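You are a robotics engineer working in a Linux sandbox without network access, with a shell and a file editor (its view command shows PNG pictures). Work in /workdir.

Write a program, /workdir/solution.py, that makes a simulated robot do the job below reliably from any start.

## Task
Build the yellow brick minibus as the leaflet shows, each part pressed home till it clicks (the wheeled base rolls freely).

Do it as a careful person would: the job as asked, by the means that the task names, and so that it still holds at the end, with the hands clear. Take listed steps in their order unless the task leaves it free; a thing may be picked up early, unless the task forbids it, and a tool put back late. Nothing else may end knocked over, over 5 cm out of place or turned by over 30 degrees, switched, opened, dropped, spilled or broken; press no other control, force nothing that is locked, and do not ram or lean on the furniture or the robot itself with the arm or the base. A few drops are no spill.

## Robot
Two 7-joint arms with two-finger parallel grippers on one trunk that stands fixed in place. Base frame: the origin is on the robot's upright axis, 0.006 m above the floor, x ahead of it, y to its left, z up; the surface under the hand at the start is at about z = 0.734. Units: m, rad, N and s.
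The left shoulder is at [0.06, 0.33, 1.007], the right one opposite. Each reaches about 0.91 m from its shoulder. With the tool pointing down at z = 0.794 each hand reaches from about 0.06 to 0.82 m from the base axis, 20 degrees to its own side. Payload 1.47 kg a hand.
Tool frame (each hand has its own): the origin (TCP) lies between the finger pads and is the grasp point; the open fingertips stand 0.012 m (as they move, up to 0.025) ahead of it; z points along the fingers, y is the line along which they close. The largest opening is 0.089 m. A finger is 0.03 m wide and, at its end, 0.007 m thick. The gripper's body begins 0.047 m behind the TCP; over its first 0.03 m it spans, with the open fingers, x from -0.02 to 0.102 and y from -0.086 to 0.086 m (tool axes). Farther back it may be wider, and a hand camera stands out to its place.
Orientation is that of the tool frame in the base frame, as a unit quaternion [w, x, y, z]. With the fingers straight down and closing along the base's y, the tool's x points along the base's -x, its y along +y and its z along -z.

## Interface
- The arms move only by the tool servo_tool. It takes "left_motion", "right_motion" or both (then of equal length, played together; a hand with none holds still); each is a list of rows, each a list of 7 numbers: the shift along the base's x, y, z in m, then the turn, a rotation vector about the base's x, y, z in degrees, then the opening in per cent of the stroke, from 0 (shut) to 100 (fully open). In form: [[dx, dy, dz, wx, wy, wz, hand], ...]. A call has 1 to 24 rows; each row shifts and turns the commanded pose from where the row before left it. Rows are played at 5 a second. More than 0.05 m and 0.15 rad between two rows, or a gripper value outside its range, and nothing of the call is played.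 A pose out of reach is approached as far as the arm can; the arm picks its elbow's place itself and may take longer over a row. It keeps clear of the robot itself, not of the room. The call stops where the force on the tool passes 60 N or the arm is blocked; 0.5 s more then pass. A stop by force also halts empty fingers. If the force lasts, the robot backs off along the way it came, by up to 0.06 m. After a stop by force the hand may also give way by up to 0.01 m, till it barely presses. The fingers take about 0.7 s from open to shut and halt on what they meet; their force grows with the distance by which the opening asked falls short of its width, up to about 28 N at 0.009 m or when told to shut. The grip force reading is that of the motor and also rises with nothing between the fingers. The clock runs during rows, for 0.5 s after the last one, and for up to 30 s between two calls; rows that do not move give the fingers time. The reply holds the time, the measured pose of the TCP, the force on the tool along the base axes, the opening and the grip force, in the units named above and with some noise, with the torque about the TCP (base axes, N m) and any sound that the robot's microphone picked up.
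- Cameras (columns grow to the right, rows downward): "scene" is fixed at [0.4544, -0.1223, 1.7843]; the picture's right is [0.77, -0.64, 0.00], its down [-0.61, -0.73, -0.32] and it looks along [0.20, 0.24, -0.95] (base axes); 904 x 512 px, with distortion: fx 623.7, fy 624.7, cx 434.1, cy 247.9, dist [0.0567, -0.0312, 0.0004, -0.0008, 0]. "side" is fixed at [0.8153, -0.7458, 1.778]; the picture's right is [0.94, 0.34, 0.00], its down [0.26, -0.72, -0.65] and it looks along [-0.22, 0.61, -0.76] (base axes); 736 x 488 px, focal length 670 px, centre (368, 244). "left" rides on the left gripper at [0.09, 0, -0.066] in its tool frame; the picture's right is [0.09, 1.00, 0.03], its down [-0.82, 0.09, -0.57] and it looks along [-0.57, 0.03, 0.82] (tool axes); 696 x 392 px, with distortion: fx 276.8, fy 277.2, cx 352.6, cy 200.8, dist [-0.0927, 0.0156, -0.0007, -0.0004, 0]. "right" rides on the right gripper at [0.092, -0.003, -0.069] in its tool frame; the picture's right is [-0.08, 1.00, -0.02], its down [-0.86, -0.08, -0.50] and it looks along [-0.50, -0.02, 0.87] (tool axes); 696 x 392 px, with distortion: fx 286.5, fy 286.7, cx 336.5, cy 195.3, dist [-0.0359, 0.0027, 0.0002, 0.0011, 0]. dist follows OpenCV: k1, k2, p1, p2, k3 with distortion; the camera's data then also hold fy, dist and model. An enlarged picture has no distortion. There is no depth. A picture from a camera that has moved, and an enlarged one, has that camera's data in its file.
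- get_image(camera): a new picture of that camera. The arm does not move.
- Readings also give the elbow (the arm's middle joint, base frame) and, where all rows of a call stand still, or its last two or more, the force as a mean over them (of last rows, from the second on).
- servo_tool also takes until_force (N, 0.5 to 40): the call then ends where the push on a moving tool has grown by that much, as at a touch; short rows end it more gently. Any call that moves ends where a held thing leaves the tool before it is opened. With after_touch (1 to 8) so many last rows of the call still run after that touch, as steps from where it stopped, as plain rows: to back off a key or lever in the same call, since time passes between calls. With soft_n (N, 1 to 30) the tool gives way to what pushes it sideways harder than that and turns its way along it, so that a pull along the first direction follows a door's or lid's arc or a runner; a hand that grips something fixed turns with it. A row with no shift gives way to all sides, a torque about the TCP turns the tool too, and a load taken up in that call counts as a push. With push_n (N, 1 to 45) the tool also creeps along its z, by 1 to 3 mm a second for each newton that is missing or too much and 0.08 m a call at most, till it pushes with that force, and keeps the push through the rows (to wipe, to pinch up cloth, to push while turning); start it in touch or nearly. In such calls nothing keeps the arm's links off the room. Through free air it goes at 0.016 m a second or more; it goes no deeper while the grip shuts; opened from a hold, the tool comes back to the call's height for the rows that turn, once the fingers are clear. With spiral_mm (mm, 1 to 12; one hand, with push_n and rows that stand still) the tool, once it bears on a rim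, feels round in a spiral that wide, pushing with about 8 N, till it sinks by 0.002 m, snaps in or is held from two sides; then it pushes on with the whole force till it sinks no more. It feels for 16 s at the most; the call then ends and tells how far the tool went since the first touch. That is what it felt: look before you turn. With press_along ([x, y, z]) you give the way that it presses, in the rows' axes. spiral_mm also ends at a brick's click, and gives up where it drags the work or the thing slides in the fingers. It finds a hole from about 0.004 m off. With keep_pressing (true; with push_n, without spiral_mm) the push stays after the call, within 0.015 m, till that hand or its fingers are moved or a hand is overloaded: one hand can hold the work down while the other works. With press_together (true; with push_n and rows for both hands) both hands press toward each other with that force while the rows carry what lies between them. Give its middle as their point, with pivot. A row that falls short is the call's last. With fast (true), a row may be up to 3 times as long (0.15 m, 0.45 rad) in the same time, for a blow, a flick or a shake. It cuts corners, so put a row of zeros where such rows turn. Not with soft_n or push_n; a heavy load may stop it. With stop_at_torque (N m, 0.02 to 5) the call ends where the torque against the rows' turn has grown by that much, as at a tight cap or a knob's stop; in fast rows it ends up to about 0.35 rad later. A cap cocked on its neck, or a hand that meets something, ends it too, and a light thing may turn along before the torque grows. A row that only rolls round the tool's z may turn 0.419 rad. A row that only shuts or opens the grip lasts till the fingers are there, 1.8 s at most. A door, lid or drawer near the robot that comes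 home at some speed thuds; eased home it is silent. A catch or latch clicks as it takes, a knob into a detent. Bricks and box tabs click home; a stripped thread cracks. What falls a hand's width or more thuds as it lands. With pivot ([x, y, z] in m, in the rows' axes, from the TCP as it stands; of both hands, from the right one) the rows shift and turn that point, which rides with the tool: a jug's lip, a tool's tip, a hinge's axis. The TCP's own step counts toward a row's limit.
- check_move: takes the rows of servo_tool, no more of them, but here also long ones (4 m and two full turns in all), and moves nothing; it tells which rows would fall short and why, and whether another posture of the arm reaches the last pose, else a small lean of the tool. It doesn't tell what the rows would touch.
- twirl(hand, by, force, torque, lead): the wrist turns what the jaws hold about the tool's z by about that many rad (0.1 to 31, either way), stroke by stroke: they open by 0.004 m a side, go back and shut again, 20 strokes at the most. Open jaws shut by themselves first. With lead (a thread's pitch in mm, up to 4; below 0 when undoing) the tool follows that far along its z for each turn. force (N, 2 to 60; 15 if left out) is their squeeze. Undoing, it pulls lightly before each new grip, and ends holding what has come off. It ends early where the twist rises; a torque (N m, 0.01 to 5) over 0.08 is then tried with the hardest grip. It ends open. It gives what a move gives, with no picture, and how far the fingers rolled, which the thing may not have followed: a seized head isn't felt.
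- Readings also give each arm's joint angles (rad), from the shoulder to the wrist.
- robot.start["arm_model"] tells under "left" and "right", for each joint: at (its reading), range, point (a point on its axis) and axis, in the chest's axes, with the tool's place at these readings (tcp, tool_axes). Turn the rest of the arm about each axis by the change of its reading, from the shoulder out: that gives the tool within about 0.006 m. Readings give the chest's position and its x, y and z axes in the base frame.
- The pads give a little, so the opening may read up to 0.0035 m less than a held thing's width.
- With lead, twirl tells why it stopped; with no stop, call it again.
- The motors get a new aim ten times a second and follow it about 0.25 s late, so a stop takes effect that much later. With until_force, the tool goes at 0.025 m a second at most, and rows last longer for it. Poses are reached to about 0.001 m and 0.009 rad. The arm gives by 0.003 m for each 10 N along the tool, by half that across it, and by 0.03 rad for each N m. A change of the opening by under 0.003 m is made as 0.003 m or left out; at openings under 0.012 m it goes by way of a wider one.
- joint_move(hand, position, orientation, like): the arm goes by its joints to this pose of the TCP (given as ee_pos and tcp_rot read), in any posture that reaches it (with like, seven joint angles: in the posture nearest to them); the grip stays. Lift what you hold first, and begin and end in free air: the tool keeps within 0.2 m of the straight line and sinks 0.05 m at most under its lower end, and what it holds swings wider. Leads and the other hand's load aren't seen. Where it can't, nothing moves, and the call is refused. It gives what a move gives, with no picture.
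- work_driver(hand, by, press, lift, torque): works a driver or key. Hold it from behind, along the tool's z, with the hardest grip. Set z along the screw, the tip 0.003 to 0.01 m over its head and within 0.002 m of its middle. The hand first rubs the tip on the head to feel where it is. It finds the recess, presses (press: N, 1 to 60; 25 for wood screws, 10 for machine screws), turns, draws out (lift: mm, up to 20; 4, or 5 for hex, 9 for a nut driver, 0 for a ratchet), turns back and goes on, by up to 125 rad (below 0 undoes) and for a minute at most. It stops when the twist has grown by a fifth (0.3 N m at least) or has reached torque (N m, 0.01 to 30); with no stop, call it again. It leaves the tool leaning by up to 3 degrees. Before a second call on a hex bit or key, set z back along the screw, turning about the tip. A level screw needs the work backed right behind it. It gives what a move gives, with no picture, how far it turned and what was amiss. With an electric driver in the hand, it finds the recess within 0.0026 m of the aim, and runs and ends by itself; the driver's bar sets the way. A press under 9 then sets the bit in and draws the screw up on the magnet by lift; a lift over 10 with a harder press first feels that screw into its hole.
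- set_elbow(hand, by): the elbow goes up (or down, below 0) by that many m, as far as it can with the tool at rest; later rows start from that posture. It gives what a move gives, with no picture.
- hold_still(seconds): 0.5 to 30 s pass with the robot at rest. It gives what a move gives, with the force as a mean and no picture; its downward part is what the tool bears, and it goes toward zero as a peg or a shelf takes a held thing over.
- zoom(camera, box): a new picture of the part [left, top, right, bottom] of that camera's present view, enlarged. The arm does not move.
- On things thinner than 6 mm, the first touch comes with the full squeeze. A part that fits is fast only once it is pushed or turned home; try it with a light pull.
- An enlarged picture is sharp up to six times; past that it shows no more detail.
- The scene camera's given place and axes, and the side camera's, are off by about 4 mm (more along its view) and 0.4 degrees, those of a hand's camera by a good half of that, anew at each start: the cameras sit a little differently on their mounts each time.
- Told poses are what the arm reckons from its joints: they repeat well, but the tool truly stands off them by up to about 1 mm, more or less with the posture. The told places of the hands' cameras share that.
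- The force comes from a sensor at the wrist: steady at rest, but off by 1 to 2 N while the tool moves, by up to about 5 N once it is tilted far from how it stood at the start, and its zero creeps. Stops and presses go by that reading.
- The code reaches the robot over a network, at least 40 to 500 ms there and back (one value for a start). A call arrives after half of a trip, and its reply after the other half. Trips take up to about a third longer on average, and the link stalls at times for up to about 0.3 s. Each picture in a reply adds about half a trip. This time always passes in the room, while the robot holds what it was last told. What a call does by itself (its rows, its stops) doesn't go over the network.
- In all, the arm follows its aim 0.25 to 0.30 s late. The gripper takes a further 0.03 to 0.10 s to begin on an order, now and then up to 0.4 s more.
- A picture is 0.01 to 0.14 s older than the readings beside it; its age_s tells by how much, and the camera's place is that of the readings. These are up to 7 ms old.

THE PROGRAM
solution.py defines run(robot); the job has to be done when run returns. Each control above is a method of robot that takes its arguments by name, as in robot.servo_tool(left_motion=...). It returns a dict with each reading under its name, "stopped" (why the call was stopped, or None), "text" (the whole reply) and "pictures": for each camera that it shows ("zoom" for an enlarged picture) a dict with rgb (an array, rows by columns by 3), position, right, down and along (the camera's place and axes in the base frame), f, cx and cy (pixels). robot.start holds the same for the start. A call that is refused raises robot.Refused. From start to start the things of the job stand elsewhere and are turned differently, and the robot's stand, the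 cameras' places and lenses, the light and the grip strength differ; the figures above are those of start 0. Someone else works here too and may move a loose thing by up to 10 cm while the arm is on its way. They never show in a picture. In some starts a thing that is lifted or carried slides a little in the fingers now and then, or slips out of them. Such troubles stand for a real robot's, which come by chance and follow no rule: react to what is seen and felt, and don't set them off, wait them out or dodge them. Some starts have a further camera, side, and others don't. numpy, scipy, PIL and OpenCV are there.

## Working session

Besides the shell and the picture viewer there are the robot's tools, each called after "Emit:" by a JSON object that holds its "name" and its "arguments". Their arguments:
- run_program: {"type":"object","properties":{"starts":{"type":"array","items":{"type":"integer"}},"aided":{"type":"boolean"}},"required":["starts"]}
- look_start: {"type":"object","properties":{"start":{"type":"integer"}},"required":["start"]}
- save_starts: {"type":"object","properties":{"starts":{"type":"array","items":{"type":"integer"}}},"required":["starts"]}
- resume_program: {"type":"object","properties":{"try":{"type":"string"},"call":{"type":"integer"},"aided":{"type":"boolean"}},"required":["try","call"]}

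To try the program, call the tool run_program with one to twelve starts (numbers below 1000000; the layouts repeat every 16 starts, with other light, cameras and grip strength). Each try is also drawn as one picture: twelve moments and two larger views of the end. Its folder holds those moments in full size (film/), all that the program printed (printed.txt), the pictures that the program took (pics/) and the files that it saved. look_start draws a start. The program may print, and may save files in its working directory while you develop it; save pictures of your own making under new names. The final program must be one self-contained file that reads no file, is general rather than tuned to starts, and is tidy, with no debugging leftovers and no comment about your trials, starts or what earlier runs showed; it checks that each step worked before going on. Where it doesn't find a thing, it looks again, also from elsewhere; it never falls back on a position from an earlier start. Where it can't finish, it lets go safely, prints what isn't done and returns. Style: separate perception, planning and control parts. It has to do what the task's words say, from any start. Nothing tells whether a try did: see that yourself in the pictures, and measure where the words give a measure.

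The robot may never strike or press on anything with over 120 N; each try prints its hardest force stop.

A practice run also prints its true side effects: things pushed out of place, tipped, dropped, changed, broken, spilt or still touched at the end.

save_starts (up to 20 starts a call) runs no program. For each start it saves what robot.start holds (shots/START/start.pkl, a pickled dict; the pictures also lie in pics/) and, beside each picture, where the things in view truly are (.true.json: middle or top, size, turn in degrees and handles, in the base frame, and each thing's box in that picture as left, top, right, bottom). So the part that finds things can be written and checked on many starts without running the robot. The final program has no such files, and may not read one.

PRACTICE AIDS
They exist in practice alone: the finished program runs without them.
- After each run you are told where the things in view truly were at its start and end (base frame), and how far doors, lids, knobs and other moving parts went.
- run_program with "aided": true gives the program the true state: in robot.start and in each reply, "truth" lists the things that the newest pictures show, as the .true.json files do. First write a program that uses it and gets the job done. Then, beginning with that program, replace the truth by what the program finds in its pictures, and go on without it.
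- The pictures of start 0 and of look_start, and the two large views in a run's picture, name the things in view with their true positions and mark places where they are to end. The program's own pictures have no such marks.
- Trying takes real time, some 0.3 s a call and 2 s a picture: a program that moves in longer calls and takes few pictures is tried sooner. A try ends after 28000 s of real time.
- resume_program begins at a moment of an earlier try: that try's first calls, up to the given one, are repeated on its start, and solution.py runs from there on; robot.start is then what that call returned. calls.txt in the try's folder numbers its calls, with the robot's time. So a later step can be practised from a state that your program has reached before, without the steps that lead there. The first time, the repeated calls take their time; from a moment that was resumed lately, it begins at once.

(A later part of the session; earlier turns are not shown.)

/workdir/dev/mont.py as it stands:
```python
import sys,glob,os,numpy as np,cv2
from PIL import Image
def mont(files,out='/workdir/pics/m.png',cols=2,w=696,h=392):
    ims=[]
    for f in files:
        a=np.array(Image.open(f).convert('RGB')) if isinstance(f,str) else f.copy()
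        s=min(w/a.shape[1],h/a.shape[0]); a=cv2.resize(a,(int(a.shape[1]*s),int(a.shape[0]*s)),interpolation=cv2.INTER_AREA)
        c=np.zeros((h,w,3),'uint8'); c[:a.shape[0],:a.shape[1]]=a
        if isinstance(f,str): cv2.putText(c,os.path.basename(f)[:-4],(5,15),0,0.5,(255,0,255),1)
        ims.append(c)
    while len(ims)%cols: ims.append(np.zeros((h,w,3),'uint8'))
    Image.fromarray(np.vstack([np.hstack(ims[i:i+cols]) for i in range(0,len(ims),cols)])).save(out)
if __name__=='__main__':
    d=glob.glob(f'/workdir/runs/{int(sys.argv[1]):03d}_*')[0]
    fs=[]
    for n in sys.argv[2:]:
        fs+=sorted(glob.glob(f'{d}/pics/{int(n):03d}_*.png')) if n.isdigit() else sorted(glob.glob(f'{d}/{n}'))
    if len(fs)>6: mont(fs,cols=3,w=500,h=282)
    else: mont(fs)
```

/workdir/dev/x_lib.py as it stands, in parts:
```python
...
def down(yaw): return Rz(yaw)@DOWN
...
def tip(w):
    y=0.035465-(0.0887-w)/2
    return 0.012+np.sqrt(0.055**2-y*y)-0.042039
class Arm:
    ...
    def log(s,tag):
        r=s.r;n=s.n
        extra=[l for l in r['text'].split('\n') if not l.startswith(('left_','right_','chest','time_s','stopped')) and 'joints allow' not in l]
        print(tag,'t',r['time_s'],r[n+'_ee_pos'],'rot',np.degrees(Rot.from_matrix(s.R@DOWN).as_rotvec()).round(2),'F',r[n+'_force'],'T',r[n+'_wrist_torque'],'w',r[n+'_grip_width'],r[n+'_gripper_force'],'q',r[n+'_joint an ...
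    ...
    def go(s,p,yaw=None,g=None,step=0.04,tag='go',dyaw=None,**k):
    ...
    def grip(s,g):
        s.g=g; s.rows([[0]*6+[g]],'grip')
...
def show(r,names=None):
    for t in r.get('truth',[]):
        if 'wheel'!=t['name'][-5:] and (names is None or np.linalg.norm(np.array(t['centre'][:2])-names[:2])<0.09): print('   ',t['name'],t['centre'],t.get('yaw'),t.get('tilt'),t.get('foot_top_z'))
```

```bash
cd /workdir && for r in 006 007 008; do echo == $r; grep -v '^    ' runs/${r}_start0/printed.txt | cut -c1-400 | tail -14; done; cat runs/008_start0/solution.py | tail -22
```

```text
== 006
== 007
step t 27.5 [0.636, 0.2175, 0.7994] rot [  0.27  -0.67 108.23] F [-1.7, -0.4, 10.1] T [0.13, 0.19, 0.03] w 0.0315 28.4 q [2.585, -0.874, -2.178, 1.674, -0.826, 1.051, -0.571] stop None ["left joints allow a turn about the tool's z of: [2.618, -3.84]"]
step t 29.0 [0.6363, 0.2168, 0.7994] rot [  0.27  -0.67 108.23] F [-1.7, -0.6, 11.4] T [0.15, 0.26, 0.05] w 0.0315 27.5 q [2.588, -0.876, -2.178, 1.67, -0.826, 1.051, -0.569] stop None ["left joints allow a turn about the tool's z of: [2.618, -3.84]"]
step t 30.5 [0.6364, 0.2166, 0.7994] rot [  0.27  -0.67 108.23] F [-2.1, -0.7, 13.0] T [0.15, 0.3, 0.05] w 0.0315 27.8 q [2.588, -0.876, -2.178, 1.67, -0.826, 1.052, -0.569] stop None ["left joints allow a turn about the tool's z of: [2.618, -3.84]"]
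step t 32.0 [0.6367, 0.2162, 0.7991] rot [  0.27  -0.67 108.23] F [-2.6, -0.9, 14.6] T [0.19, 0.31, 0.06] w 0.0315 28.0 q [2.59, -0.878, -2.178, 1.669, -0.826, 1.052, -0.567] stop None ["left joints allow a turn about the tool's z of: [2.618, -3.84]"]
step t 33.5 [0.6367, 0.2163, 0.7991] rot [  0.13  -0.53 108.23] F [-2.2, -1.0, 15.8] T [0.2, 0.33, 0.03] w 0.0315 28.2 q [2.588, -0.878, -2.178, 1.67, -0.827, 1.051, -0.567] stop None ["left joints allow a turn about the tool's z of: [2.618, -3.84]"]
step t 35.0 [0.6368, 0.2159, 0.7991] rot [  0.13  -0.67 108.23] F [-2.4, -0.9, 17.0] T [0.16, 0.34, 0.03] w 0.0315 27.4 q [2.588, -0.878, -2.178, 1.67, -0.827, 1.049, -0.567] stop None ["left joints allow a turn about the tool's z of: [2.618, -3.84]"]
step t 36.5 [0.6371, 0.2151, 0.7993] rot [  0.    -0.53 108.23] F [-3.3, -1.0, 18.6] T [0.11, 0.29, 0.01] w 0.0315 27.6 q [2.59, -0.878, -2.176, 1.67, -0.829, 1.047, -0.567] stop None ["left joints allow a turn about the tool's z of: [2.618, -3.84]"]
step t 38.0 [0.6371, 0.215, 0.7992] rot [ -0.13  -0.53 108.14] F [-4.2, -1.5, 20.4] T [0.11, 0.29, 0.03] w 0.0315 27.6 q [2.588, -0.88, -2.176, 1.67, -0.829, 1.047, -0.567] stop None ["left joints allow a turn about the tool's z of: [2.618, -3.84]"]
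step t 39.5 [0.6372, 0.2143, 0.7991] rot [ -0.27  -0.53 108.14] F [-4.6, -1.6, 21.7] T [0.1, 0.28, 0.03] w 0.0315 28.1 q [2.588, -0.88, -2.176, 1.67, -0.829, 1.045, -0.567] stop None ["left joints allow a turn about the tool's z of: [2.618, -3.84]"]
step t 41.0 [0.6373, 0.2143, 0.7991] rot [ -0.27  -0.53 108.14] F [-4.5, -1.5, 22.0] T [0.05, 0.29, 0.0] w 0.0315 28.0 q [2.588, -0.88, -2.176, 1.67, -0.829, 1.045, -0.567] stop None ["left joints allow a turn about the tool's z of: [2.618, -3.84]"]
step t 42.5 [0.6376, 0.2137, 0.799] rot [ -0.53  -0.53 107.98] F [-4.6, -1.5, 24.8] T [0.04, 0.3, 0.01] w 0.0315 27.7 q [2.588, -0.881, -2.175, 1.672, -0.831, 1.042, -0.567] stop None ["left joints allow a turn about the tool's z of: [2.618, -3.84]"]
grip t 45.0 [0.6381, 0.2139, 0.799] rot [ -0.53  -0.53 107.98] F [-0.5, 0.1, -0.1] T [-0.01, -0.06, 0.0] w 0.0445 0.1 q [2.585, -0.881, -2.171, 1.672, -0.834, 1.042, -0.565] stop None ["left joints allow a turn about the tool's z of: [2.618, -3.84]"]
go t 46.1 [0.6354, 0.22, 0.8437] rot [  0.27  -0.27 108.39] F [0.2, 0.2, 0.1] T [0.0, 0.04, 0.01] w 0.0445 0.1 q [2.541, -0.82, -2.105, 1.656, -0.775, 1.133, -0.597] stop None ["left joints allow a turn about the tool's z of: [2.618, -3.84]"]
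[0.6353 0.2184 0.766 ]
== 008
still t 19.5 [0.6358, 0.2187, 0.7995] rot [  0.13  -0.4  108.23] F [-0.1, -0.1, -0.2] T [0.02, -0.01, 0.01] w 0.0315 27.7 q [2.581, -0.871, -2.178, 1.679, -0.822, 1.045, -0.572] stop None []
spiral t 36.8 [0.6357, 0.2185, 0.7977] rot [  0.53  -0.13 108.23] F [3.7, 1.2, 6.2] T [-0.09, -0.01, 0.02] w 0.0315 27.6 q [2.566, -0.902, -2.145, 1.667, -0.853, 1.073, -0.56] stop None ['the left tool went since the first touch: [-0.0007, 0.0016, -0.0016]']
dict_keys(['stopped', 'text', 'time_s', 'left_ee_pos', 'left_tcp_rot', 'left_force', 'left_mean force', 'left_wrist_torque', 'left_grip_width', 'left_gripper_force', 'left_joint angles', 'left_elbow', 'right_ee_pos', 'right_tcp_rot', 'right_force', 'right_mean force', 'right_wrist_torque', 'right_grip_width', 'right_gripper_force', 'right_joint angles', 'right_elbow', "left joints allow a turn abo
still t 38.4 [0.6356, 0.2185, 0.7977] rot [  0.4   -0.13 108.23] F [3.7, 1.1, 6.4] T [-0.06, 0.0, -0.01] w 0.0315 28.0 q [2.566, -0.902, -2.145, 1.667, -0.853, 1.073, -0.56] stop None []
push t 41.1 [0.6387, 0.2088, 0.7948] rot [ -0.4    0.27 108.23] F [-5.0, -1.6, 45.3] T [-0.06, 0.64, 0.14] w 0.0315 27.7 q [2.581, -0.925, -2.143, 1.651, -0.866, 1.066, -0.548] stop None ['heard: click']
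still t 42.6 [0.6387, 0.2088, 0.7948] rot [ -0.4    0.27 108.14] F [-5.4, -1.8, 45.5] T [0.05, 0.69, 0.06] w 0.0315 28.1 q [2.581, -0.925, -2.143, 1.651, -0.866, 1.066, -0.55] stop None []
grip t 44.7 [0.639, 0.2086, 0.7947] rot [ -0.13   0.53 108.07] F [0.0, 0.2, -0.2] T [-0.02, 0.01, 0.01] w 0.0445 0.1 q [2.581, -0.929, -2.138, 1.646, -0.866, 1.075, -0.55] stop None []
go t 46.0 [0.6315, 0.2175, 0.8238] rot [  0.8   -0.27 108.23] F [0.0, -0.2, -0.1] T [0.03, -0.01, 0.01] w 0.0445 0.0 q [2.536, -0.869, -2.091, 1.669, -0.833, 1.127, -0.562] stop None []
    def zoom_at(s,P,half):
        c=s.cam; d=np.array(P)-c['position']; z=d@c['along']
        u=c['cx']+c['f']*(d@c['right'])/z; v=c['cy']+c['f']*(d@c['down'])/z
        h=half*c['f']/z
        return s.robot.zoom(camera=s.n,box=[int(max(0,u-h)),int(max(0,v-h*.563)),int(min(696,u+h)),int(min(392,v+h*.563))])
def show(r,names=None):
    for t in r.get('truth',[]):
        if 'wheel'!=t['name'][-5:] and (names is None or np.linalg.norm(np.array(t['centre'][:2])-names[:2])<0.09): print('   ',t['name'],t['centre'],t.get('yaw'),t.get('tilt'),t.get('foot_top_z'))
def run(robot):
    L=Arm(robot,'left'); L.g=0
    tgt=np.array([0.635,0.218,0.766])
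    L.rows([[0]*7]*2,'still')
    L.rows([[0]*7]*4,'spiral',push_n=35,spiral_mm=3)
    print(L.r.keys())
    r=L.pic(); show(r,tgt)
    L.rows([[0]*7]*3,'still')
    L.rows([[0]*7]*10,'push',push_n=45)
    r=L.pic(); show(r,tgt)
    L.rows([[0]*7]*3,'still')
    L.grip(50)
    L.go(L.p+[0,0,0.06])
    r=L.pic(); show(r,tgt); L.zoom_at(tgt+[0,0,0.01],0.08)
```

```bash
cd /workdir && ls shots/0 shots/0/pics && python3 -c "
import json,glob,numpy as np
for s in range(16):
    T={}
    for f in glob.glob(f'shots/{s}/pics/*.true.json'):
        d=json.load(open(f))
        for t in (d if isinstance(d,list) else d['things']):
            if 'base' in t['name'] or 'tray' in t['name'] or 'leaf' in t['name']: T[t['name']]=t
    b=[t for n,t in T.items() if 'base' in n]
    print(s,[(n[:6],t['centre'][:2],t.get('yaw')) for n,t in sorted(T.items())], [round(float(np.hypot(b[0]['centre'][0]-.06,b[0]['centre'][1]-y)),3) for y in (.33,-.33)] if b else None)
"
```

```text
shots/0:
pics
start.pkl

shots/0/pics:
000_left.json
000_left.png
000_left.true.json
000_right.json
000_right.png
000_right.true.json
000_scene.json
000_scene.png
000_scene.true.json
000_side.json
000_side.png
000_side.true.json
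0 [('dark g', [0.63, 0.183], -72.0)] [0.589, 0.767]
1 [('dark g', [0.72, 0.135], 110.0), ('left b', [0.668, 0.43], -90.0)] [0.688, 0.807]
2 [('dark g', [0.69, 0.114], 74.0), ('left b', [0.628, 0.386], -81.0)] [0.666, 0.771]
3 [('dark g', [0.666, 0.071], -42.0), ('right ', [0.703, -0.241], -105.0)] [0.659, 0.727]
4 [('dark g', [0.631, 0.089], -11.0), ('left b', [0.678, 0.376], -81.0)] [0.62, 0.708]
5 [('dark g', [0.536, 0.134], 14.0)] [0.515, 0.665]
6 [('dark g', [0.506, -0.044], -12.0), ('left b', [0.593, -0.315], -87.0)] [0.582, 0.53]
7 [('dark g', [0.631, 0.064], 79.0), ('right ', [0.617, -0.242], -78.0)] [0.63, 0.694]
8 [('dark g', [0.685, 0.053], 109.0), ('right ', [0.728, -0.26], -84.0)] [0.684, 0.733]
9 [('dark g', [0.606, 0.057], -30.0)] [0.61, 0.669]
10 [('dark g', [0.599, 0.054], 103.0)] [0.606, 0.662]
11 [('dark g', [0.671, 0.045], 69.0), ('left b', [0.628, -0.225], -98.0)] [0.674, 0.717]
12 [('dark g', [0.725, 0.038], -152.0), ('right ', [0.682, 0.277], -68.0)] [0.726, 0.76]
13 [('dark g', [0.632, -0.01], 129.0), ('right ', [0.605, -0.26], -104.0)] [0.665, 0.655]
14 [('dark g', [0.677, 0.122], -125.0), ('left b', [0.707, -0.21], -74.0)] [0.651, 0.765]
15 [('dark g', [0.735, 0.144], 123.0), ('left b', [0.709, 0.44], -83.0)] [0.7, 0.825]
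```

```bash
cd /workdir && cat > dev/x6.py <<'EOF'
def run(robot):
    A={}
    for n,sg in (('left',1),('right',-1)):
        a=A[n]=Arm(robot,n)
        az=sg*0.45; q=Rot.from_matrix(down(az+np.pi)).as_quat()
        a.r=robot.joint_move(hand=n,position=[0.06+0.29*np.cos(az),sg*0.33+0.29*np.sin(az),1.02],orientation=[q[3],q[0],q[1],q[2]],like=[-0.45,-0.7,0,2.35,0,1.0,0.0]); a.log('park')
    r=robot.get_image(camera='scene'); c=r['pictures']['scene']; T=r['truth']
    B=[t for t in T+robot.start['truth'] if 'base' in t['name']][0]; b=B['centre']; z0=B['foot_top_z'][0]
    out=[]
    for dy in (0.31,0,-0.31):
        d=np.array([b[0],b[1]+dy,0.75])-c['position']; z=d@c['along']
        u=c['cx']+c['f']*(d@c['right'])/z; v=c['cy']+c['f']*(d@c['down'])/z; h=0.23*c['f']/z
        out.append(robot.zoom(camera='scene',box=[int(max(0,u-h)),int(max(0,v-h)),int(min(904,u+h)),int(min(512,v+h))])['pictures']['zoom'])
    pickle.dump((T,c,out),open('survey.pkl','wb'))
    L=A['left']
    yaw=np.radians(B['yaw'])+np.pi
    L.go([b[0],b[1],z0+0.12],yaw)
    p=robot.zoom(camera='left',box=[0,0,696,392])['pictures']['zoom']; print({k:v for k,v in p.items() if k!='rgb'},p['rgb'].shape)
    p=robot.zoom(camera='left',box=[100.5,100.25,300.5,150])['pictures']['zoom']; print({k:v for k,v in p.items() if k!='rgb'},p['rgb'].shape)
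    try:
        p=robot.zoom(camera='left',box=[-100,-100,300,150])['pictures']['zoom']; print({k:v for k,v in p.items() if k!='rgb'},p['rgb'].shape)
    except robot.Refused as e: print(e)
    p=robot.get_image(camera='left')['pictures']['left']; print({k:v for k,v in p.items() if k!='rgb'},p['rgb'].shape)
    L.go([b[0],b[1],z0+0.021+tip(0.0635)],yaw,step=0.02)
    L.grip(0)
    L.go(L.p+[0,0,0.004])
    L.go([0.42,0.05,L.p[2]],yaw,step=0.02)
    L.go([0.42,0.0,L.p[2]],yaw+0.9,step=0.02)
    L.go(L.p-[0,0,0.008],step=0.002,until_force=3)
    L.grip(100)
    L.go(L.p+[0,0,0.1])
    L.go([0.33,0.45,1.02],yaw)
    show(robot.get_image(camera='scene'),np.array([0.42,0]))
EOF
cat dev/x_lib.py dev/x6.py > solution.py
```

```text
(no output)
```

Emit:
{"name": "run_program", "arguments": {"starts": [20], "aided": true}}

```text
start 20: the program ran to its end; ended at 31 s after 21 calls; force stops 0; side effects: none; picture: runs/014_start20/film.png
truly, at the start (base frame, m): dark grey wheeled base middle [0.631, 0.089, 0.761], turned -11.0 degrees; yellow two-by-four brick middle [0.633, 0.468, 0.758], turned -63.0 degrees; yellow two-by-four brick middle [0.732, -0.26, 0.758], turned 156.0 degrees; white two-by-four brick middle [0.7, -0.084, 0.758], turned 124.0 degrees; yellow two-by-four sloped brick middle [0.664, 0.285, 0.758], turned -144.0 degrees; blue one-by-four window frame middle [0.719, 0.454, 0.768], turned -73.0 degrees; blue one-by-two window frame middle [0.703, 0.337, 0.768], turned -97.0 degrees; blue one-by-two window frame middle [0.643, -0.211, 0.768], turned 132.0 degrees; blue one-by-four window frame middle [0.631, 0.38, 0.768], turned 93.0 degrees; yellow two-by-four brick middle [0.567, 0.355, 0.758], turned 110.0 degrees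; white two-by-four brick middle [0.561, 0.443, 0.758], turned 115.0 degrees; yellow two-by-four brick middle [0.778, -0.137, 0.758], turned 135.0 degrees; orange round brick middle [0.665, -0.152, 0.758], turned -132.0 degrees; toy wheel middle [0.591, 0.138, 0.757], turned to 0.0 degrees (shut 0.0, open 360.0); left brick tray middle [0.678, 0.376, 0.751], turned -81.0 degrees; toy wheel middle [0.576, 0.059, 0.757], turned to 0.0 degrees (shut 0.0, open 360.0)
truly, at the end (base frame, m): dark grey wheeled base middle [0.42, -0.001, 0.761], turned 40.0 degrees; yellow two-by-four brick middle [0.633, 0.468, 0.758], turned -63.0 degrees; yellow two-by-four brick middle [0.732, -0.26, 0.758], turned 156.0 degrees; white two-by-four brick middle [0.7, -0.084, 0.758], turned 124.0 degrees; yellow two-by-four sloped brick middle [0.664, 0.285, 0.758], turned -144.0 degrees; blue one-by-four window frame middle [0.719, 0.454, 0.768], turned -73.0 degrees; blue one-by-two window frame middle [0.703, 0.337, 0.768], turned -97.0 degrees; blue one-by-two window frame middle [0.643, -0.211, 0.768], turned 132.0 degrees; blue one-by-four window frame middle [0.631, 0.38, 0.768], turned 93.0 degrees; yellow two-by-four brick middle [0.567, 0.355, 0.758], turned 110.0 degrees; white two-by-four brick middle [0.561, 0.443, 0.758], turned 115.0 degrees; yellow two-by-four brick middle [0.778, -0.137, 0.758], turned 135.0 degrees; orange round brick middle [0.665, -0.152, 0.758], turned -132.0 degrees; left brick tray middle [0.678, 0.376, 0.751], turned -81.0 degrees
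truly, parts that move: toy wheel turns from 0 (shut) to 360 (open) degrees: 0 at the start, 0 to 0 on the way, 0 at the end; toy wheel turns from 0 (shut) to 360 (open) degrees: 0 at the start, 0 to 0 on the way, 0 at the end; toy wheel turns from 0 (shut) to 360 (open) degrees: 0 at the start, 0 to 0 on the way, 0 at the end; toy wheel turns from 0 (shut) to 360 (open) degrees: 0 at the start, 0 to 0 on the way, 0 at the end; toy wheel turns from 0 (shut) to 360 (open) degrees: -8.4 at the start, -8.4 to -8.4 on the way, -8.4 at the end; toy wheel turns from 0 (shut) to 360 (open) degrees: -1.4 at the start, -1.4 to -1.4 on the way, -1.4 at the end; toy wheel turns from 0 (shut) to 360 (open) degrees: -9.7 at the start, -9.7 to -9.7 on the way, -9.7 at the end; toy wheel turns from 0 (shut) to 360 (open) degrees: -8.4 at the start, -8.4 to -8.4 on the way, -8.4 at the end
position': array([0.7207, 0.0794, 0.9319]), 'right': array([-0.1144, -0.9934, -0.0134]), 'down': array([-0.8374,  0.0891,  0.5393]), 'along': array([-0.5345,  0.0728, -0.842 ]), 'f': 820.5, 'cx': 911.8, 'cy': 412.1, 'age_s': 0.034} (390, 696, 3)
-100 is not a number from 0 to 696
{'position': array([0.7207, 0.0794, 0.9319]), 'right': array([-0.1144, -0.9934, -0.0134]), 'down': array([-0.8375,  0.0891,  0.5392]), 'along': array([-0.5344,  0.0728, -0.8421]), 'f': 261.8, 'cx': 368.9, 'cy': 190.5, 'fy': 262.0, 'dist': array([-0.0767,  0.0156,  0.0005,  0.0003,  0.    ]), 'model': 'radial', 'age_s': 0.027} (392, 696, 3)
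go t 15.8 [0.6312, 0.0885, 0.7833] rot [  0.     0.17 168.86] F [0.1, 0.0, 0.0] T [0.01, 0.01, -0.01] w 0.0887 0.1 q [0.112, 0.759, 0.367, 1.545, -0.316, 0.899, 0.391] stop None []
grip t 17.6 [0.6312, 0.0881, 0.7837] rot [  0.    -0.34 168.98] F [-0.1, -0.5, 2.4] T [0.13, 0.02, 0.0] w 0.0645 28.1 q [0.119, 0.759, 0.361, 1.541, -0.319, 0.902, 0.398] stop None []
go t 18.5 [0.6316, 0.0881, 0.7866] rot [  0.    -0.17 168.98] F [0.0, 0.3, -0.5] T [-0.05, 0.0, 0.0] w 0.0645 27.5 q [0.115, 0.754, 0.365, 1.541, -0.316, 0.906, 0.394] stop None []
go t 21.4 [0.4199, 0.0497, 0.7869] rot [  0.34  -0.34 168.98] F [-0.2, 0.0, -0.6] T [0.01, -0.02, 0.0] w 0.0645 27.6 q [0.152, 0.304, 0.504, 2.283, -0.253, 0.613, 0.654] stop None []
go t 23.5 [0.4203, -0.0007, 0.7874] rot [   0.15   -0.3  -139.4 ] F [0.0, 0.1, -0.8] T [-0.01, 0.0, -0.01] w 0.0645 27.5 q [0.405, 0.363, 0.34, 2.166, -0.201, 0.637, 1.595] stop None []
go t 24.9 [0.4206, -0.0005, 0.7841] rot [   0.15   -0.3  -139.5 ] F [-0.2, 0.1, 0.5] T [0.05, 0.06, -0.04] w 0.0639 27.6 q [0.407, 0.374, 0.337, 2.164, -0.204, 0.63, 1.593] stop stopped in row 4 (left hand): the force on the tool changed by as much as was asked; the commanded pose now lies on the row's line, as far along as the tool got []
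grip t 26.0 [0.4207, -0.0004, 0.784] rot [   0.15   -0.3  -139.5 ] F [-0.1, -0.2, 0.4] T [0.03, -0.01, 0.0] w 0.0887 0.2 q [0.407, 0.374, 0.337, 2.164, -0.204, 0.63, 1.593] stop None []
go t 27.3 [0.42, 0.0001, 0.8833] rot [   0.15   -0.3  -139.5 ] F [0.2, 0.2, 0.2] T [-0.03, 0.03, 0.0] w 0.0887 0.0 q [0.37, 0.171, 0.384, 2.101, -0.082, 0.881, 1.508] stop None []
go t 30.6 [0.3299, 0.4495, 1.0209] rot [ -0.34  -0.17 168.98] F [-0.1, -0.5, 0.0] T [0.08, -0.02, 0.0] w 0.0887 0.1 q [0.072, -0.696, -0.37, 2.443, -0.239, 1.361, -0.36] stop None []
    dark grey wheeled base [0.42, -0.001, 0.761] 40.0 0 [0.743, 0.779]
```

```bash
cd /workdir && grep position runs/014_start20/printed.txt | cut -c150-; python3 dev/mont.py 14 'pics/00[89]_zoom.png' 'pics/01*.png'; ls runs/014_start20/pics runs/014_start20/film
```

```text
([-0.5345,  0.0726, -0.8421]), 'f': 236.1, 'cx': 368.4, 'cy': 189.8, 'age_s': 0.047} (390, 696, 3)
([-0.5345,  0.0728, -0.842 ]), 'f': 820.5, 'cx': 911.8, 'cy': 412.1, 'age_s': 0.034} (390, 696, 3)
([-0.5344,  0.0728, -0.8421]), 'f': 261.8, 'cx': 368.9, 'cy': 190.5, 'fy': 262.0, 'dist': array([-0.0767,  0.0156,  0.0005,  0.0003,  0.    ]), 'model': 'radial', 'age_s': 0.027} (392, 696, 3)
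runs/014_start20/film:
00_0s.png
01_8s.png
02_8s.png
03_8s.png
04_13s.png
05_18s.png
06_18s.png
07_25s.png
08_31s.png
09_31s.png
10_31s.png
11_31s.png

runs/014_start20/pics:
000_left.json
000_left.png
000_right.json
000_right.png
000_scene.json
000_scene.png
000_side.json
000_side.png
004_scene.json
004_scene.png
005_zoom.json
005_zoom.png
006_zoom.json
006_zoom.png
007_zoom.json
007_zoom.png
009_zoom.json
009_zoom.png
010_zoom.json
010_zoom.png
012_left.json
012_left.png
025_scene.json
025_scene.png
```

View /workdir/pics/m.png

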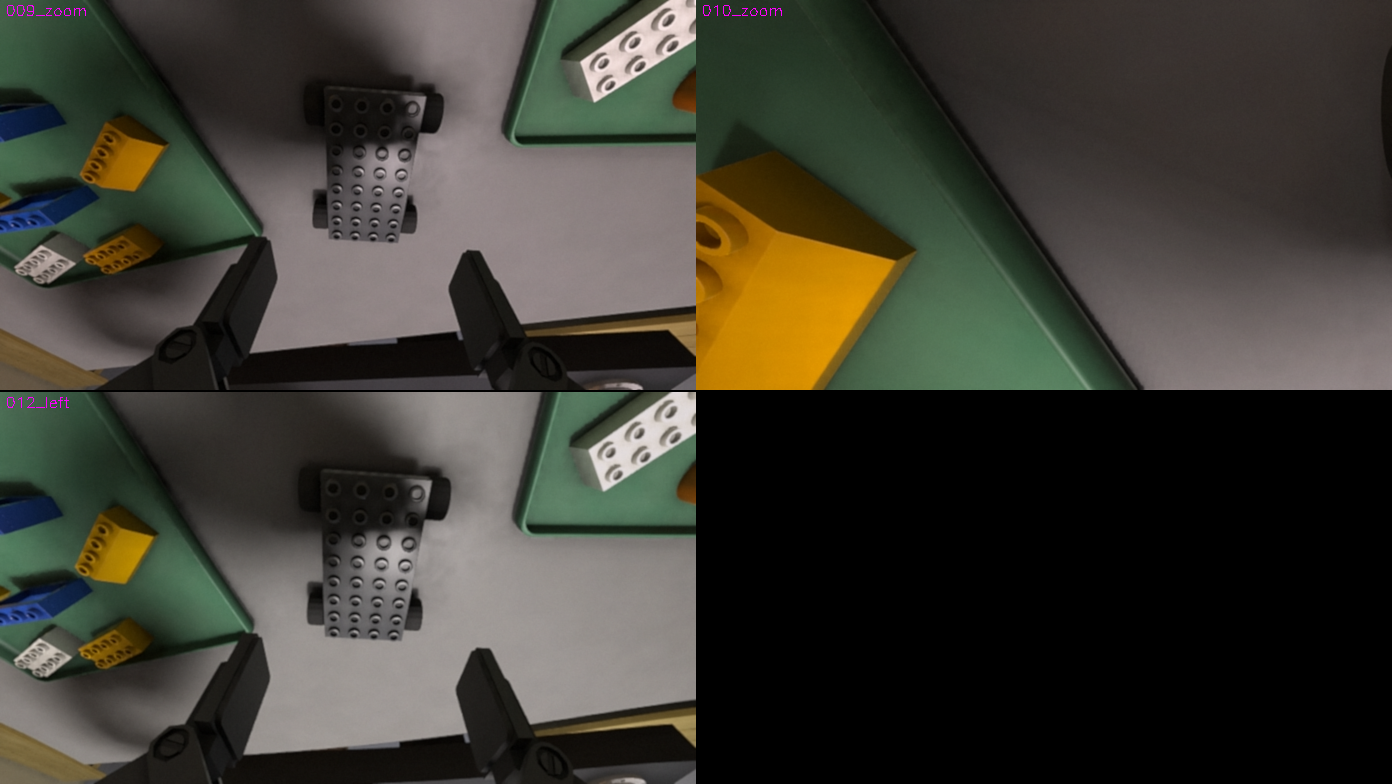

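View /workdir/runs/014_start20/film.png

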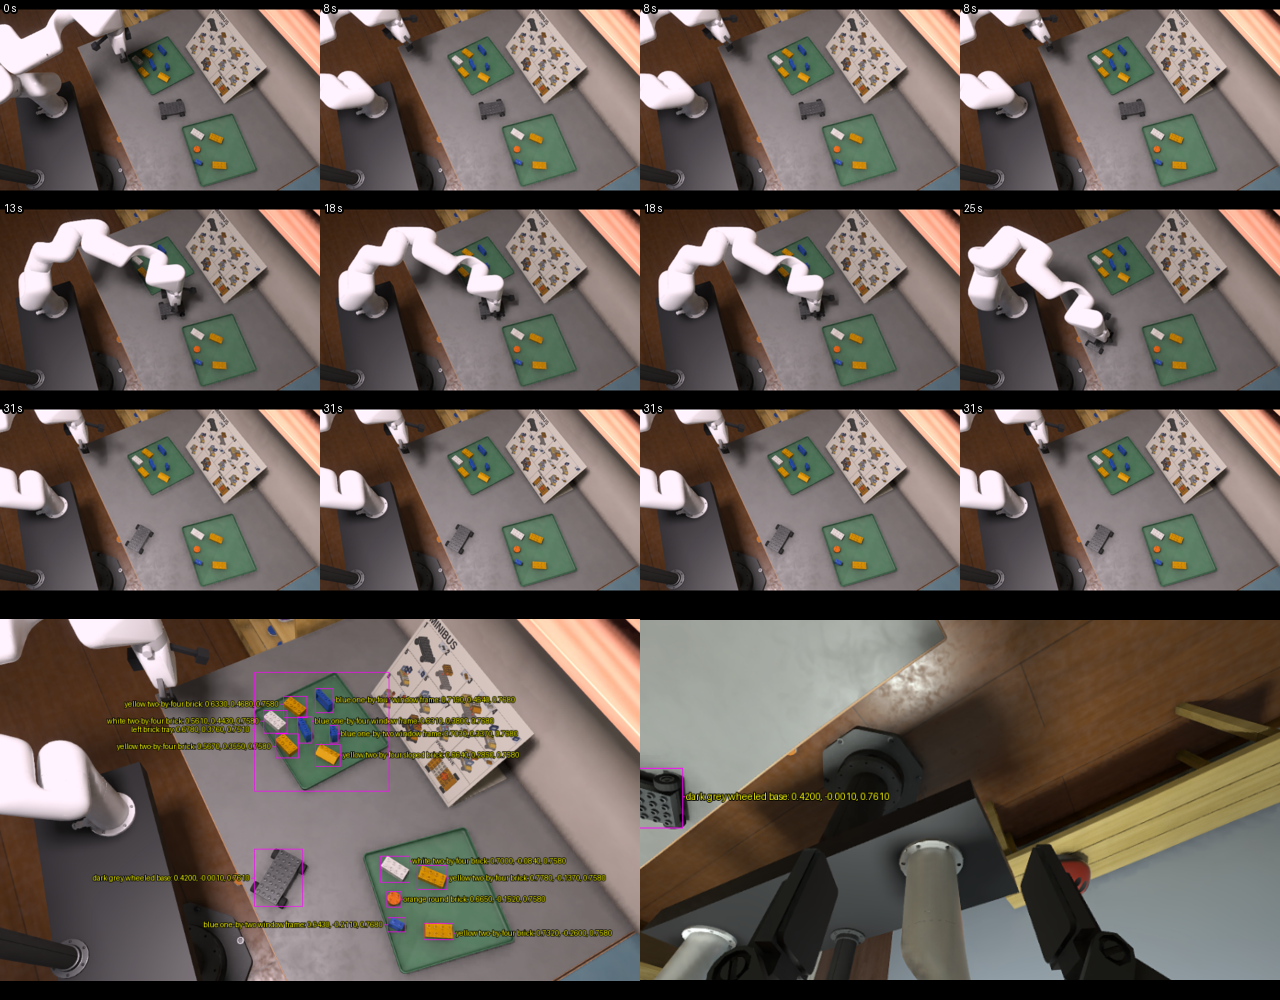

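```bash
cd /workdir && cat > /tmp/r.py <<'EOF'
import pickle,numpy as np,cv2,sys
sys.path.insert(0,'dev')
from mont import mont
out=[]
for s in range(16):
    c=pickle.load(open(f'shots/{s}/start.pkl','rb'))['pictures']['scene']
    X,Y=np.meshgrid(np.arange(1.15,0.2,-0.0033),np.arange(0.75,-0.6,-0.0033),indexing='ij')
    P=np.c_[X.ravel(),Y.ravel(),np.full(X.size,0.742)]-c['position']
    Pc=P@np.c_[c['right'],c['down'],c['along']]
    u,_=cv2.projectPoints(Pc,np.zeros(3),np.zeros(3),np.array([[c['f'],0,c['cx']],[0,c.get('fy',c['f']),c['cy']],[0,0,1]]),np.array(c.get('dist',np.zeros(5))))
    u=u.reshape(*X.shape,2).astype('f4')
    im=cv2.remap(c['rgb'],u,None,cv2.INTER_LINEAR)
    for y in (.33,-.33): cv2.circle(im,(int((0.75-y)/.0033),int((1.15-.06)/.0033)),int(.6/.0033),(255,0,0),1)
    cv2.putText(im,str(s),(5,20),0,0.7,(255,0,255),2)
    out.append(im)
mont(out,cols=4,w=410,h=288)
EOF
python3 /tmp/r.py
```

```text
(no output)
```

View /workdir/pics/m.png

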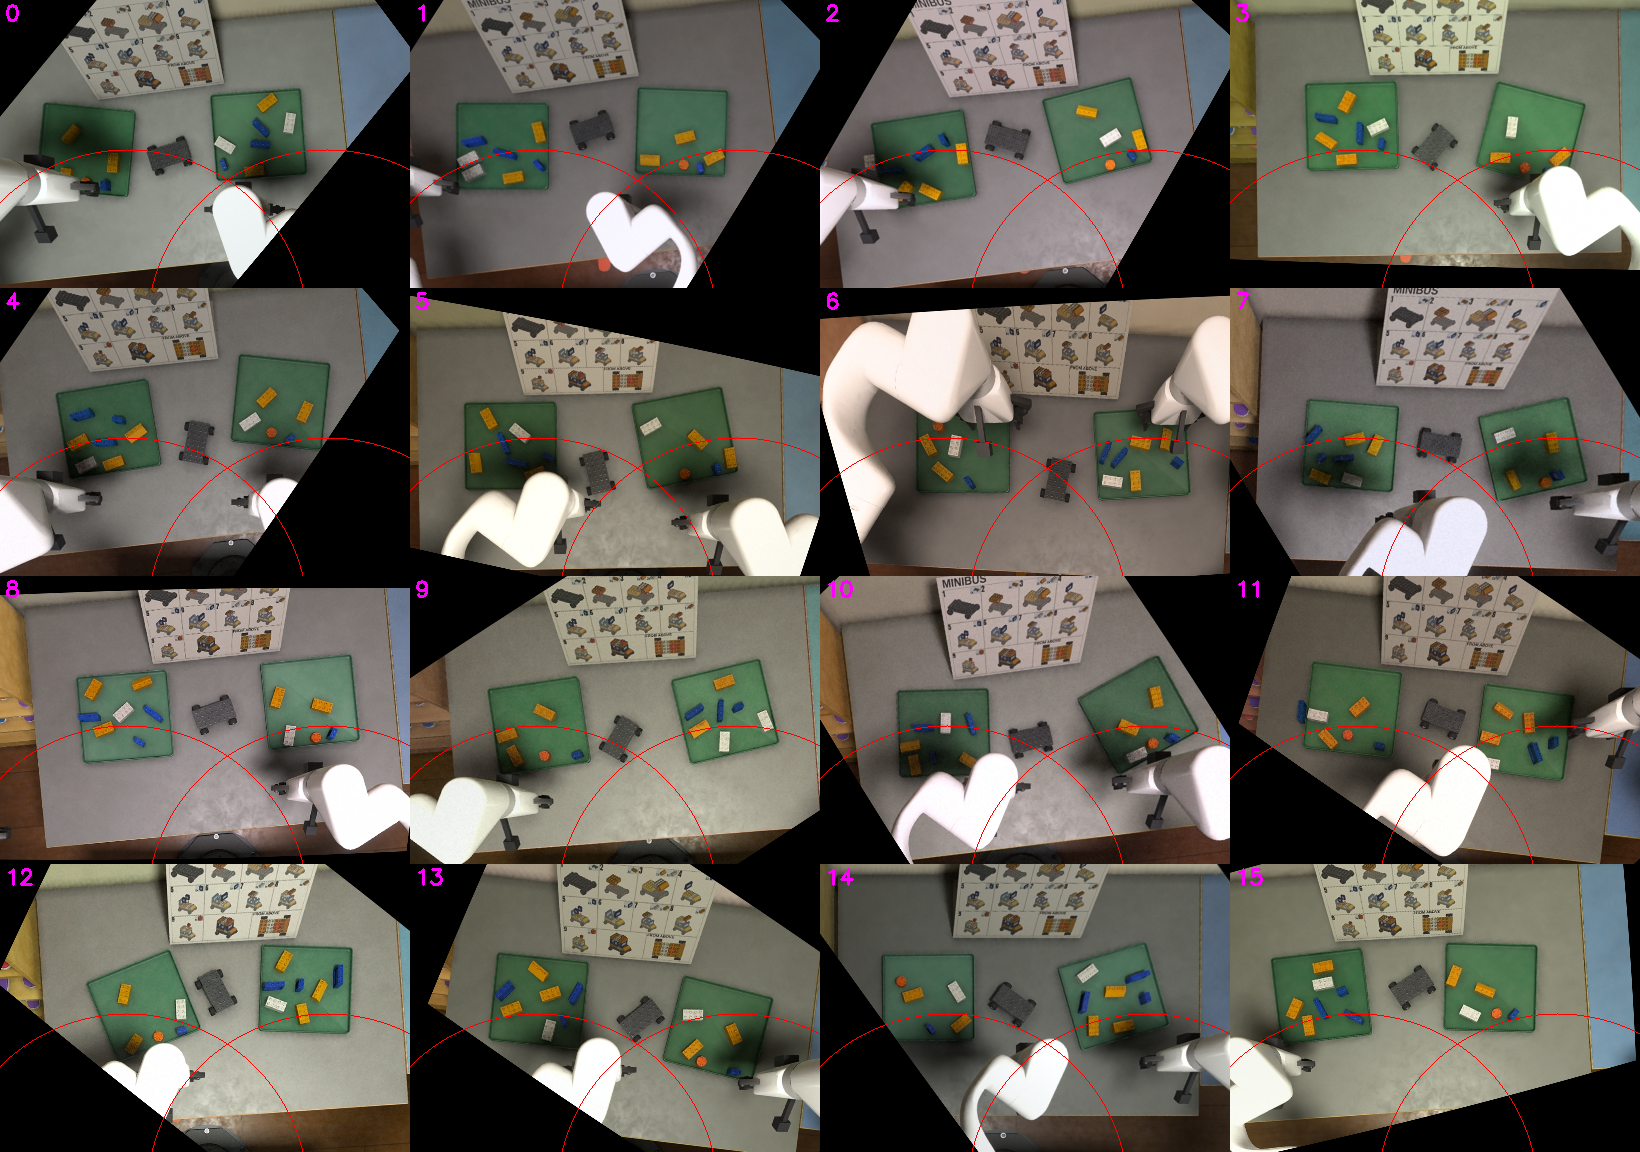

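```bash
cd /workdir && cat > dev/p1_model.py <<'EOF'
"""Builds the yellow brick minibus of the leaflet on its wheeled base.

The scene camera finds the parts. The base is set down where both arms reach it, and each hand
camera is calibrated on it. Every part is then looked at closely, picked up, lined up with its
studs by the hand camera, pressed home and checked.
"""
import itertools
from dataclasses import dataclass, field
from functools import cached_property, lru_cache

import cv2
import numpy as np
from scipy.optimize import least_squares
from scipy.spatial.transform import Rotation

# ======================================================================================
# Geometry
# ======================================================================================

MM = 0.001
DEG = np.pi / 180
X, Y, Z = np.eye(3)


def turn(vector):
    """The rotation matrix of a rotation vector."""
    return Rotation.from_rotvec(vector).as_matrix()


def turn_vector(matrix):
    return Rotation.from_matrix(matrix[:3, :3]).as_rotvec()


def pose(position=(0, 0, 0), rotation=np.eye(3)):
    matrix = np.eye(4)
    matrix[:3, :3], matrix[:3, 3] = rotation, position
    return matrix


def from_twist(twist):
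    return pose(twist[:3], turn(twist[3:]))


def to_twist(matrix):
    return np.r_[matrix[:3, 3], turn_vector(matrix)]


def inverse(matrix):
    return np.linalg.inv(matrix)


def apply(matrix, points):
    return np.asarray(points) @ matrix[:3, :3].T + matrix[:3, 3]


def raised(matrix, height):
    return pose(height * Z) @ matrix


def length(vectors):
    return np.linalg.norm(vectors, axis=-1)


def unit(vectors):
    return vectors / (length(vectors)[..., None] + 1e-12)


def wrap(angle):
    return (angle + np.pi) % (2 * np.pi) - np.pi


def heading(matrix):
    """The direction of a frame's x axis, seen from above."""
    return np.arctan2(matrix[1, 0], matrix[0, 0])


def grid(*axes):
    return np.stack(np.meshgrid(*axes, indexing="ij"), -1).reshape(-1, len(axes))


def span(half, step):
    """Values from -half to half, zero among them."""
    count = int(round(half / step))
    return np.arange(-count, count + 1) * step


@dataclass
class Solid:
    """A convex body: the points with normals @ point <= offsets."""
    normals: np.ndarray
    offsets: np.ndarray

    @staticmethod
    def box(low, high):
        return Solid(np.vstack([np.eye(3), -np.eye(3)]), np.r_[high, -np.asarray(low)])

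    @staticmethod
    def post(centre, radius, bottom, top, sides=8):
        angles = np.arange(sides) * 2 * np.pi / sides
        walls = np.c_[np.cos(angles), np.sin(angles), 0 * angles]
        return Solid(np.vstack([walls, Z, -Z]), np.r_[walls[:, :2] @ centre + radius, top, -bottom])

    def cut(self, normal, point):
        return Solid(np.vstack([self.normals, normal]), np.r_[self.offsets, normal @ point])

    def moved(self, matrix):
        normals = self.normals @ matrix[:3, :3].T
        return Solid(normals, self.offsets + normals @ matrix[:3, 3])

    def distance(self, points):
        """How far points are outside at least; below zero inside."""
        return (points @ self.normals.T - self.offsets).max(-1)

    def hides(self, points, rays):
        rate = rays @ self.normals.T
        reach = (self.offsets - 0.1 * MM - points @ self.normals.T) / np.where(rate == 0, 1e-9, rate)
        return np.where(rate >= 0, reach, np.inf).min(1) > np.where(rate < 0, reach, 0).max(1)


# ======================================================================================
# The kit and its leaflet
# ======================================================================================

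PITCH = 16 * MM
LEVEL = 19.2 * MM
PLAY = 0.25 * MM
STUD_RADIUS, STUD_BORE, STUD_HEIGHT = 4.6 * MM, 2.95 * MM, 4.15 * MM
SLOPE_LIP = 7 * MM
WINDOW_JAMB, WINDOW_SILL = 4.6 * MM, 6.4 * MM
PLATE, DECK = 10.6 * MM, 32 * MM            # the base plate's thickness; its top over the table
TRAY_FLOOR, TRAY_RIM, TRAY_WALL = 4 * MM, 16 * MM, 6 * MM


@dataclass(frozen=True)
class Kind:
    """A sort of part. Its frame lies in its middle, x along it and z along its studs."""
    name: str
    colour: str
    form: str
    columns: int
    rows: int
    height: float
    symmetry: int = 2

    @cached_property
    def half(self):
        return np.array([self.columns * PITCH / 2 - PLAY, self.rows * PITCH / 2 - PLAY, self.height / 2])

    @cached_property
    def cells(self):
        return grid(*[(np.arange(n) - (n - 1) / 2) * PITCH for n in (self.columns, self.rows)])

    @cached_property
    def studs(self):
        return self.cells[self.cells[:, 1] < 0] if self.form == "slope" else self.cells

    @cached_property
    def likenesses(self):
        """The turns that leave the part as it is."""
        return [pose(rotation=turn(Z * 2 * np.pi * k / self.symmetry)) for k in range(self.symmetry)]


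BASE = Kind("wheeled base", "grey", "plate", 8, 4, PLATE)
YELLOW = Kind("yellow brick", "yellow", "brick", 4, 2, LEVEL)
WHITE = Kind("white brick", "white", "brick", 4, 2, LEVEL)
SLOPE = Kind("yellow slope", "yellow", "slope", 4, 2, LEVEL, symmetry=1)
WIDE_WINDOW = Kind("wide window", "blue", "window", 4, 1, 2 * LEVEL)
SMALL_WINDOW = Kind("small window", "blue", "window", 2, 1, 2 * LEVEL)
ROUND = Kind("orange round brick", "orange", "round", 2, 2, LEVEL, symmetry=4)


@dataclass(frozen=True)
class Step:
    """A part's place on the base: its middle in columns (from the rear), rows and levels."""
    title: str
    kind: Kind
    column: float
    row: float
    level: int
    angle: float = -90 * DEG

    @cached_property
    def seat(self):
        height = PLATE / 2 + self.level * LEVEL + self.kind.height / 2
        return pose([(self.column - 3.5) * PITCH, (self.row - 1.5) * PITCH, height], turn(Z * self.angle))


LEAFLET = (
    Step("right floor brick", YELLOW, 1.5, 0.5, 0, angle=0),
    Step("left floor brick", YELLOW, 1.5, 2.5, 0, angle=0),
    Step("white floor brick", WHITE, 4.5, 1.5, 0),
    Step("bonnet", SLOPE, 6.5, 1.5, 0),
    Step("rear window", WIDE_WINDOW, 0, 1.5, 1),
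    Step("right side window", SMALL_WINDOW, 2.5, 0, 1, angle=0),
    Step("left side window", SMALL_WINDOW, 2.5, 3, 1, angle=0),
    Step("windscreen", WIDE_WINDOW, 5, 1.5, 1),
    Step("rear roof brick", YELLOW, 0.5, 1.5, 3),
    Step("white roof brick", WHITE, 2.5, 1.5, 3),
    Step("front roof brick", YELLOW, 4.5, 1.5, 3),
    Step("roof light", ROUND, 4.5, 1.5, 4),
)


@dataclass(eq=False)
class Thing:
    """A part where it was seen. Quality is how well its edges showed, evidence how many did."""
    kind: Kind
    pose: np.ndarray
    quality: float = 0.0
    evidence: float = 0.0

    @property
    def position(self):
        return self.pose[:3, 3]

    @property
    def upright(self):
        return self.pose[2, 2] > 0.8


@dataclass
class Shape:
    """Points along a body's edges, with the edge's way and the two faces that meet in it."""
    points: np.ndarray
    tangents: np.ndarray
    faces: np.ndarray
    solids: list

    def moved(self, matrix):
        rotation = matrix[:3, :3].T
        return Shape(apply(matrix, self.points), self.tangents @ rotation, self.faces @ rotation,
                     [solid.moved(matrix) for solid in self.solids])

    def only(self, chosen):
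        return Shape(self.points[chosen], self.tangents[chosen], self.faces[chosen], self.solids)

    def thinned(self, count):
        return self.only(np.random.default_rng(0).permutation(len(self.points))[:count])

    def seen_from(self, eye, screens=()):
        rays = unit(eye - self.points)
        shown = np.flatnonzero(np.einsum("nij,nj->ni", self.faces, rays).max(1) > 0.08)
        for solid in [*screens, *self.solids]:
            shown = shown[~solid.hides(self.points[shown], rays[shown])]
        return self.only(shown)


def straight_edge(start, end, *faces):
    start, end = np.array(start), np.array(end)
    count = max(2, int(length(end - start) / (2 * MM)))
    return [(start + (end - start) * (k + 0.5) / count, unit(end - start), faces) for k in range(count)]


def round_edge(centre, radius, count, cap=None, outward=1):
    spokes = [turn(Z * 2 * np.pi * (k + 0.5) / count) @ X for k in range(count)]
    return [(centre + radius * spoke, np.cross(Z, spoke), (outward * spoke, spoke if cap is None else cap))
            for spoke in spokes]


def prism_edges(half_length, profile):
    """The edges of a body along x whose cross-section has these (y, z) corners, anticlockwise."""
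    corners = [np.array([0, y, z]) for y, z in profile]
    sides = list(zip(corners, corners[1:] + corners[:1]))
    normals = [np.cross(unit(end - start), X) for start, end in sides]
    edges = []
    for k, (start, end) in enumerate(sides):
        edges += straight_edge(start - half_length * X, start + half_length * X, normals[k - 1], normals[k])
        for way in (X, -X):
            edges += straight_edge(start + half_length * way, end + half_length * way, way, normals[k])
    return edges, Solid(np.array([*normals, X, -X]),
                        np.r_[[n @ c for n, c in zip(normals, corners)], half_length, half_length])


@lru_cache(None)
def shape_of(kind):
    """A part's shape; the first of its solids is its body without the studs."""
    a, b, h = kind.half
    if kind.form == "round":
        edges = round_edge(h * Z, a, 48, Z) + round_edge(-h * Z, a, 48, -Z)
        body = Solid.post(np.zeros(2), a - 0.2 * MM, -h, h, 24)
    else:
        front = [(b, SLOPE_LIP - h), (0, h)] if kind.form == "slope" else [(b, h)]
        edges, body = prism_edges(a, [(-b, -h), (b, -h), *front, (-b, h)])
    if kind.form == "window":
        x, z = a - WINDOW_JAMB, h - WINDOW_SILL
        for side, sign in itertools.product((1, -1), repeat=2):
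            edges += straight_edge((-x, side * b, sign * z), (x, side * b, sign * z), side * Y, side * Y)
            edges += straight_edge((sign * x, side * b, -z), (sign * x, side * b, z), side * Y, side * Y)
    solids = [body]
    for stud in kind.studs:
        top = np.r_[stud, h + STUD_HEIGHT]
        edges += round_edge(top, STUD_RADIUS, 14, Z) + round_edge(top, STUD_BORE, 12, Z, outward=-1)
        edges += round_edge(np.r_[stud, h], STUD_RADIUS + 0.1 * MM, 14)
        solids.append(Solid.post(stud, 0.9 * STUD_RADIUS, h, h + STUD_HEIGHT))
    return Shape(*map(np.array, zip(*edges)), solids)


@lru_cache(None)
def bus_shape(steps):
    """The shape of the base with these steps built on it."""
    shapes = [shape_of(step.kind).moved(step.seat) for step in reversed(steps)] + [shape_of(BASE)]
    bodies = [shape.solids[0] for shape in shapes]
    whole = Shape(np.vstack([shape.points for shape in shapes]), np.vstack([shape.tangents for shape in shapes]),
                  np.vstack([shape.faces for shape in shapes]),
                  bodies + [stud for shape in shapes for stud in shape.solids[1:]])
    return whole.only(np.min([body.distance(whole.points + 0.3 * MM * Z) for body in bodies], 0) > -0.2 * MM)


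def resting_turns(kind):
    """The ways in which a part can lie on a level top, upright first."""
    quarter = np.pi / 2
    ways = [0 * X, quarter * X, 2 * quarter * X]
    ways += {"round": [], "slope": [quarter * Y, -quarter * Y]}.get(kind.form, [quarter * Y])
    return [turn(way) for way in ways]


def underside(kind, rotation):
    """How far a part, turned so, reaches below its middle."""
    return -(shape_of(kind).points @ rotation[2, :3]).min()


EOF
cat > /tmp/c.py <<'EOF'
import json,cv2,numpy as np
d='runs/014_start20/pics/'
for A,B in (('009','010'),):
    a=cv2.imread(d+A+'_zoom.png');b=cv2.imread(d+B+'_zoom.png');ja=json.load(open(d+A+'_zoom.json'));jb=json.load(open(d+B+'_zoom.json'))
    for o in (0,0.5):
        s=ja['f']/jb['f']; M=np.array([[s,0,ja['cx']-o-s*(jb['cx']-o)],[0,s,ja['cy']-o-s*(jb['cy']-o)]])
        w=cv2.warpAffine(a,M,b.shape[1::-1],flags=cv2.WARP_INVERSE_MAP|cv2.INTER_CUBIC)
        g=lambda im,s:cv2.GaussianBlur(im[...,2].astype('f4'),(0,0),s)
        print(o,cv2.findTransformECC(g(b,3.5),g(w,2),np.eye(2,3,dtype='f4'),cv2.MOTION_TRANSLATION))
EOF
python3 /tmp/c.py
```

```text
0 (0.9976459405798666, array([[ 1.        ,  0.        , -0.58542305],
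       [ 0.        ,  1.        , -1.1430364 ]], dtype=float32))
0.5 (0.9975926991139437, array([[1.        , 0.        , 0.6784407 ],
       [0.        , 1.        , 0.08124968]], dtype=float32))
```

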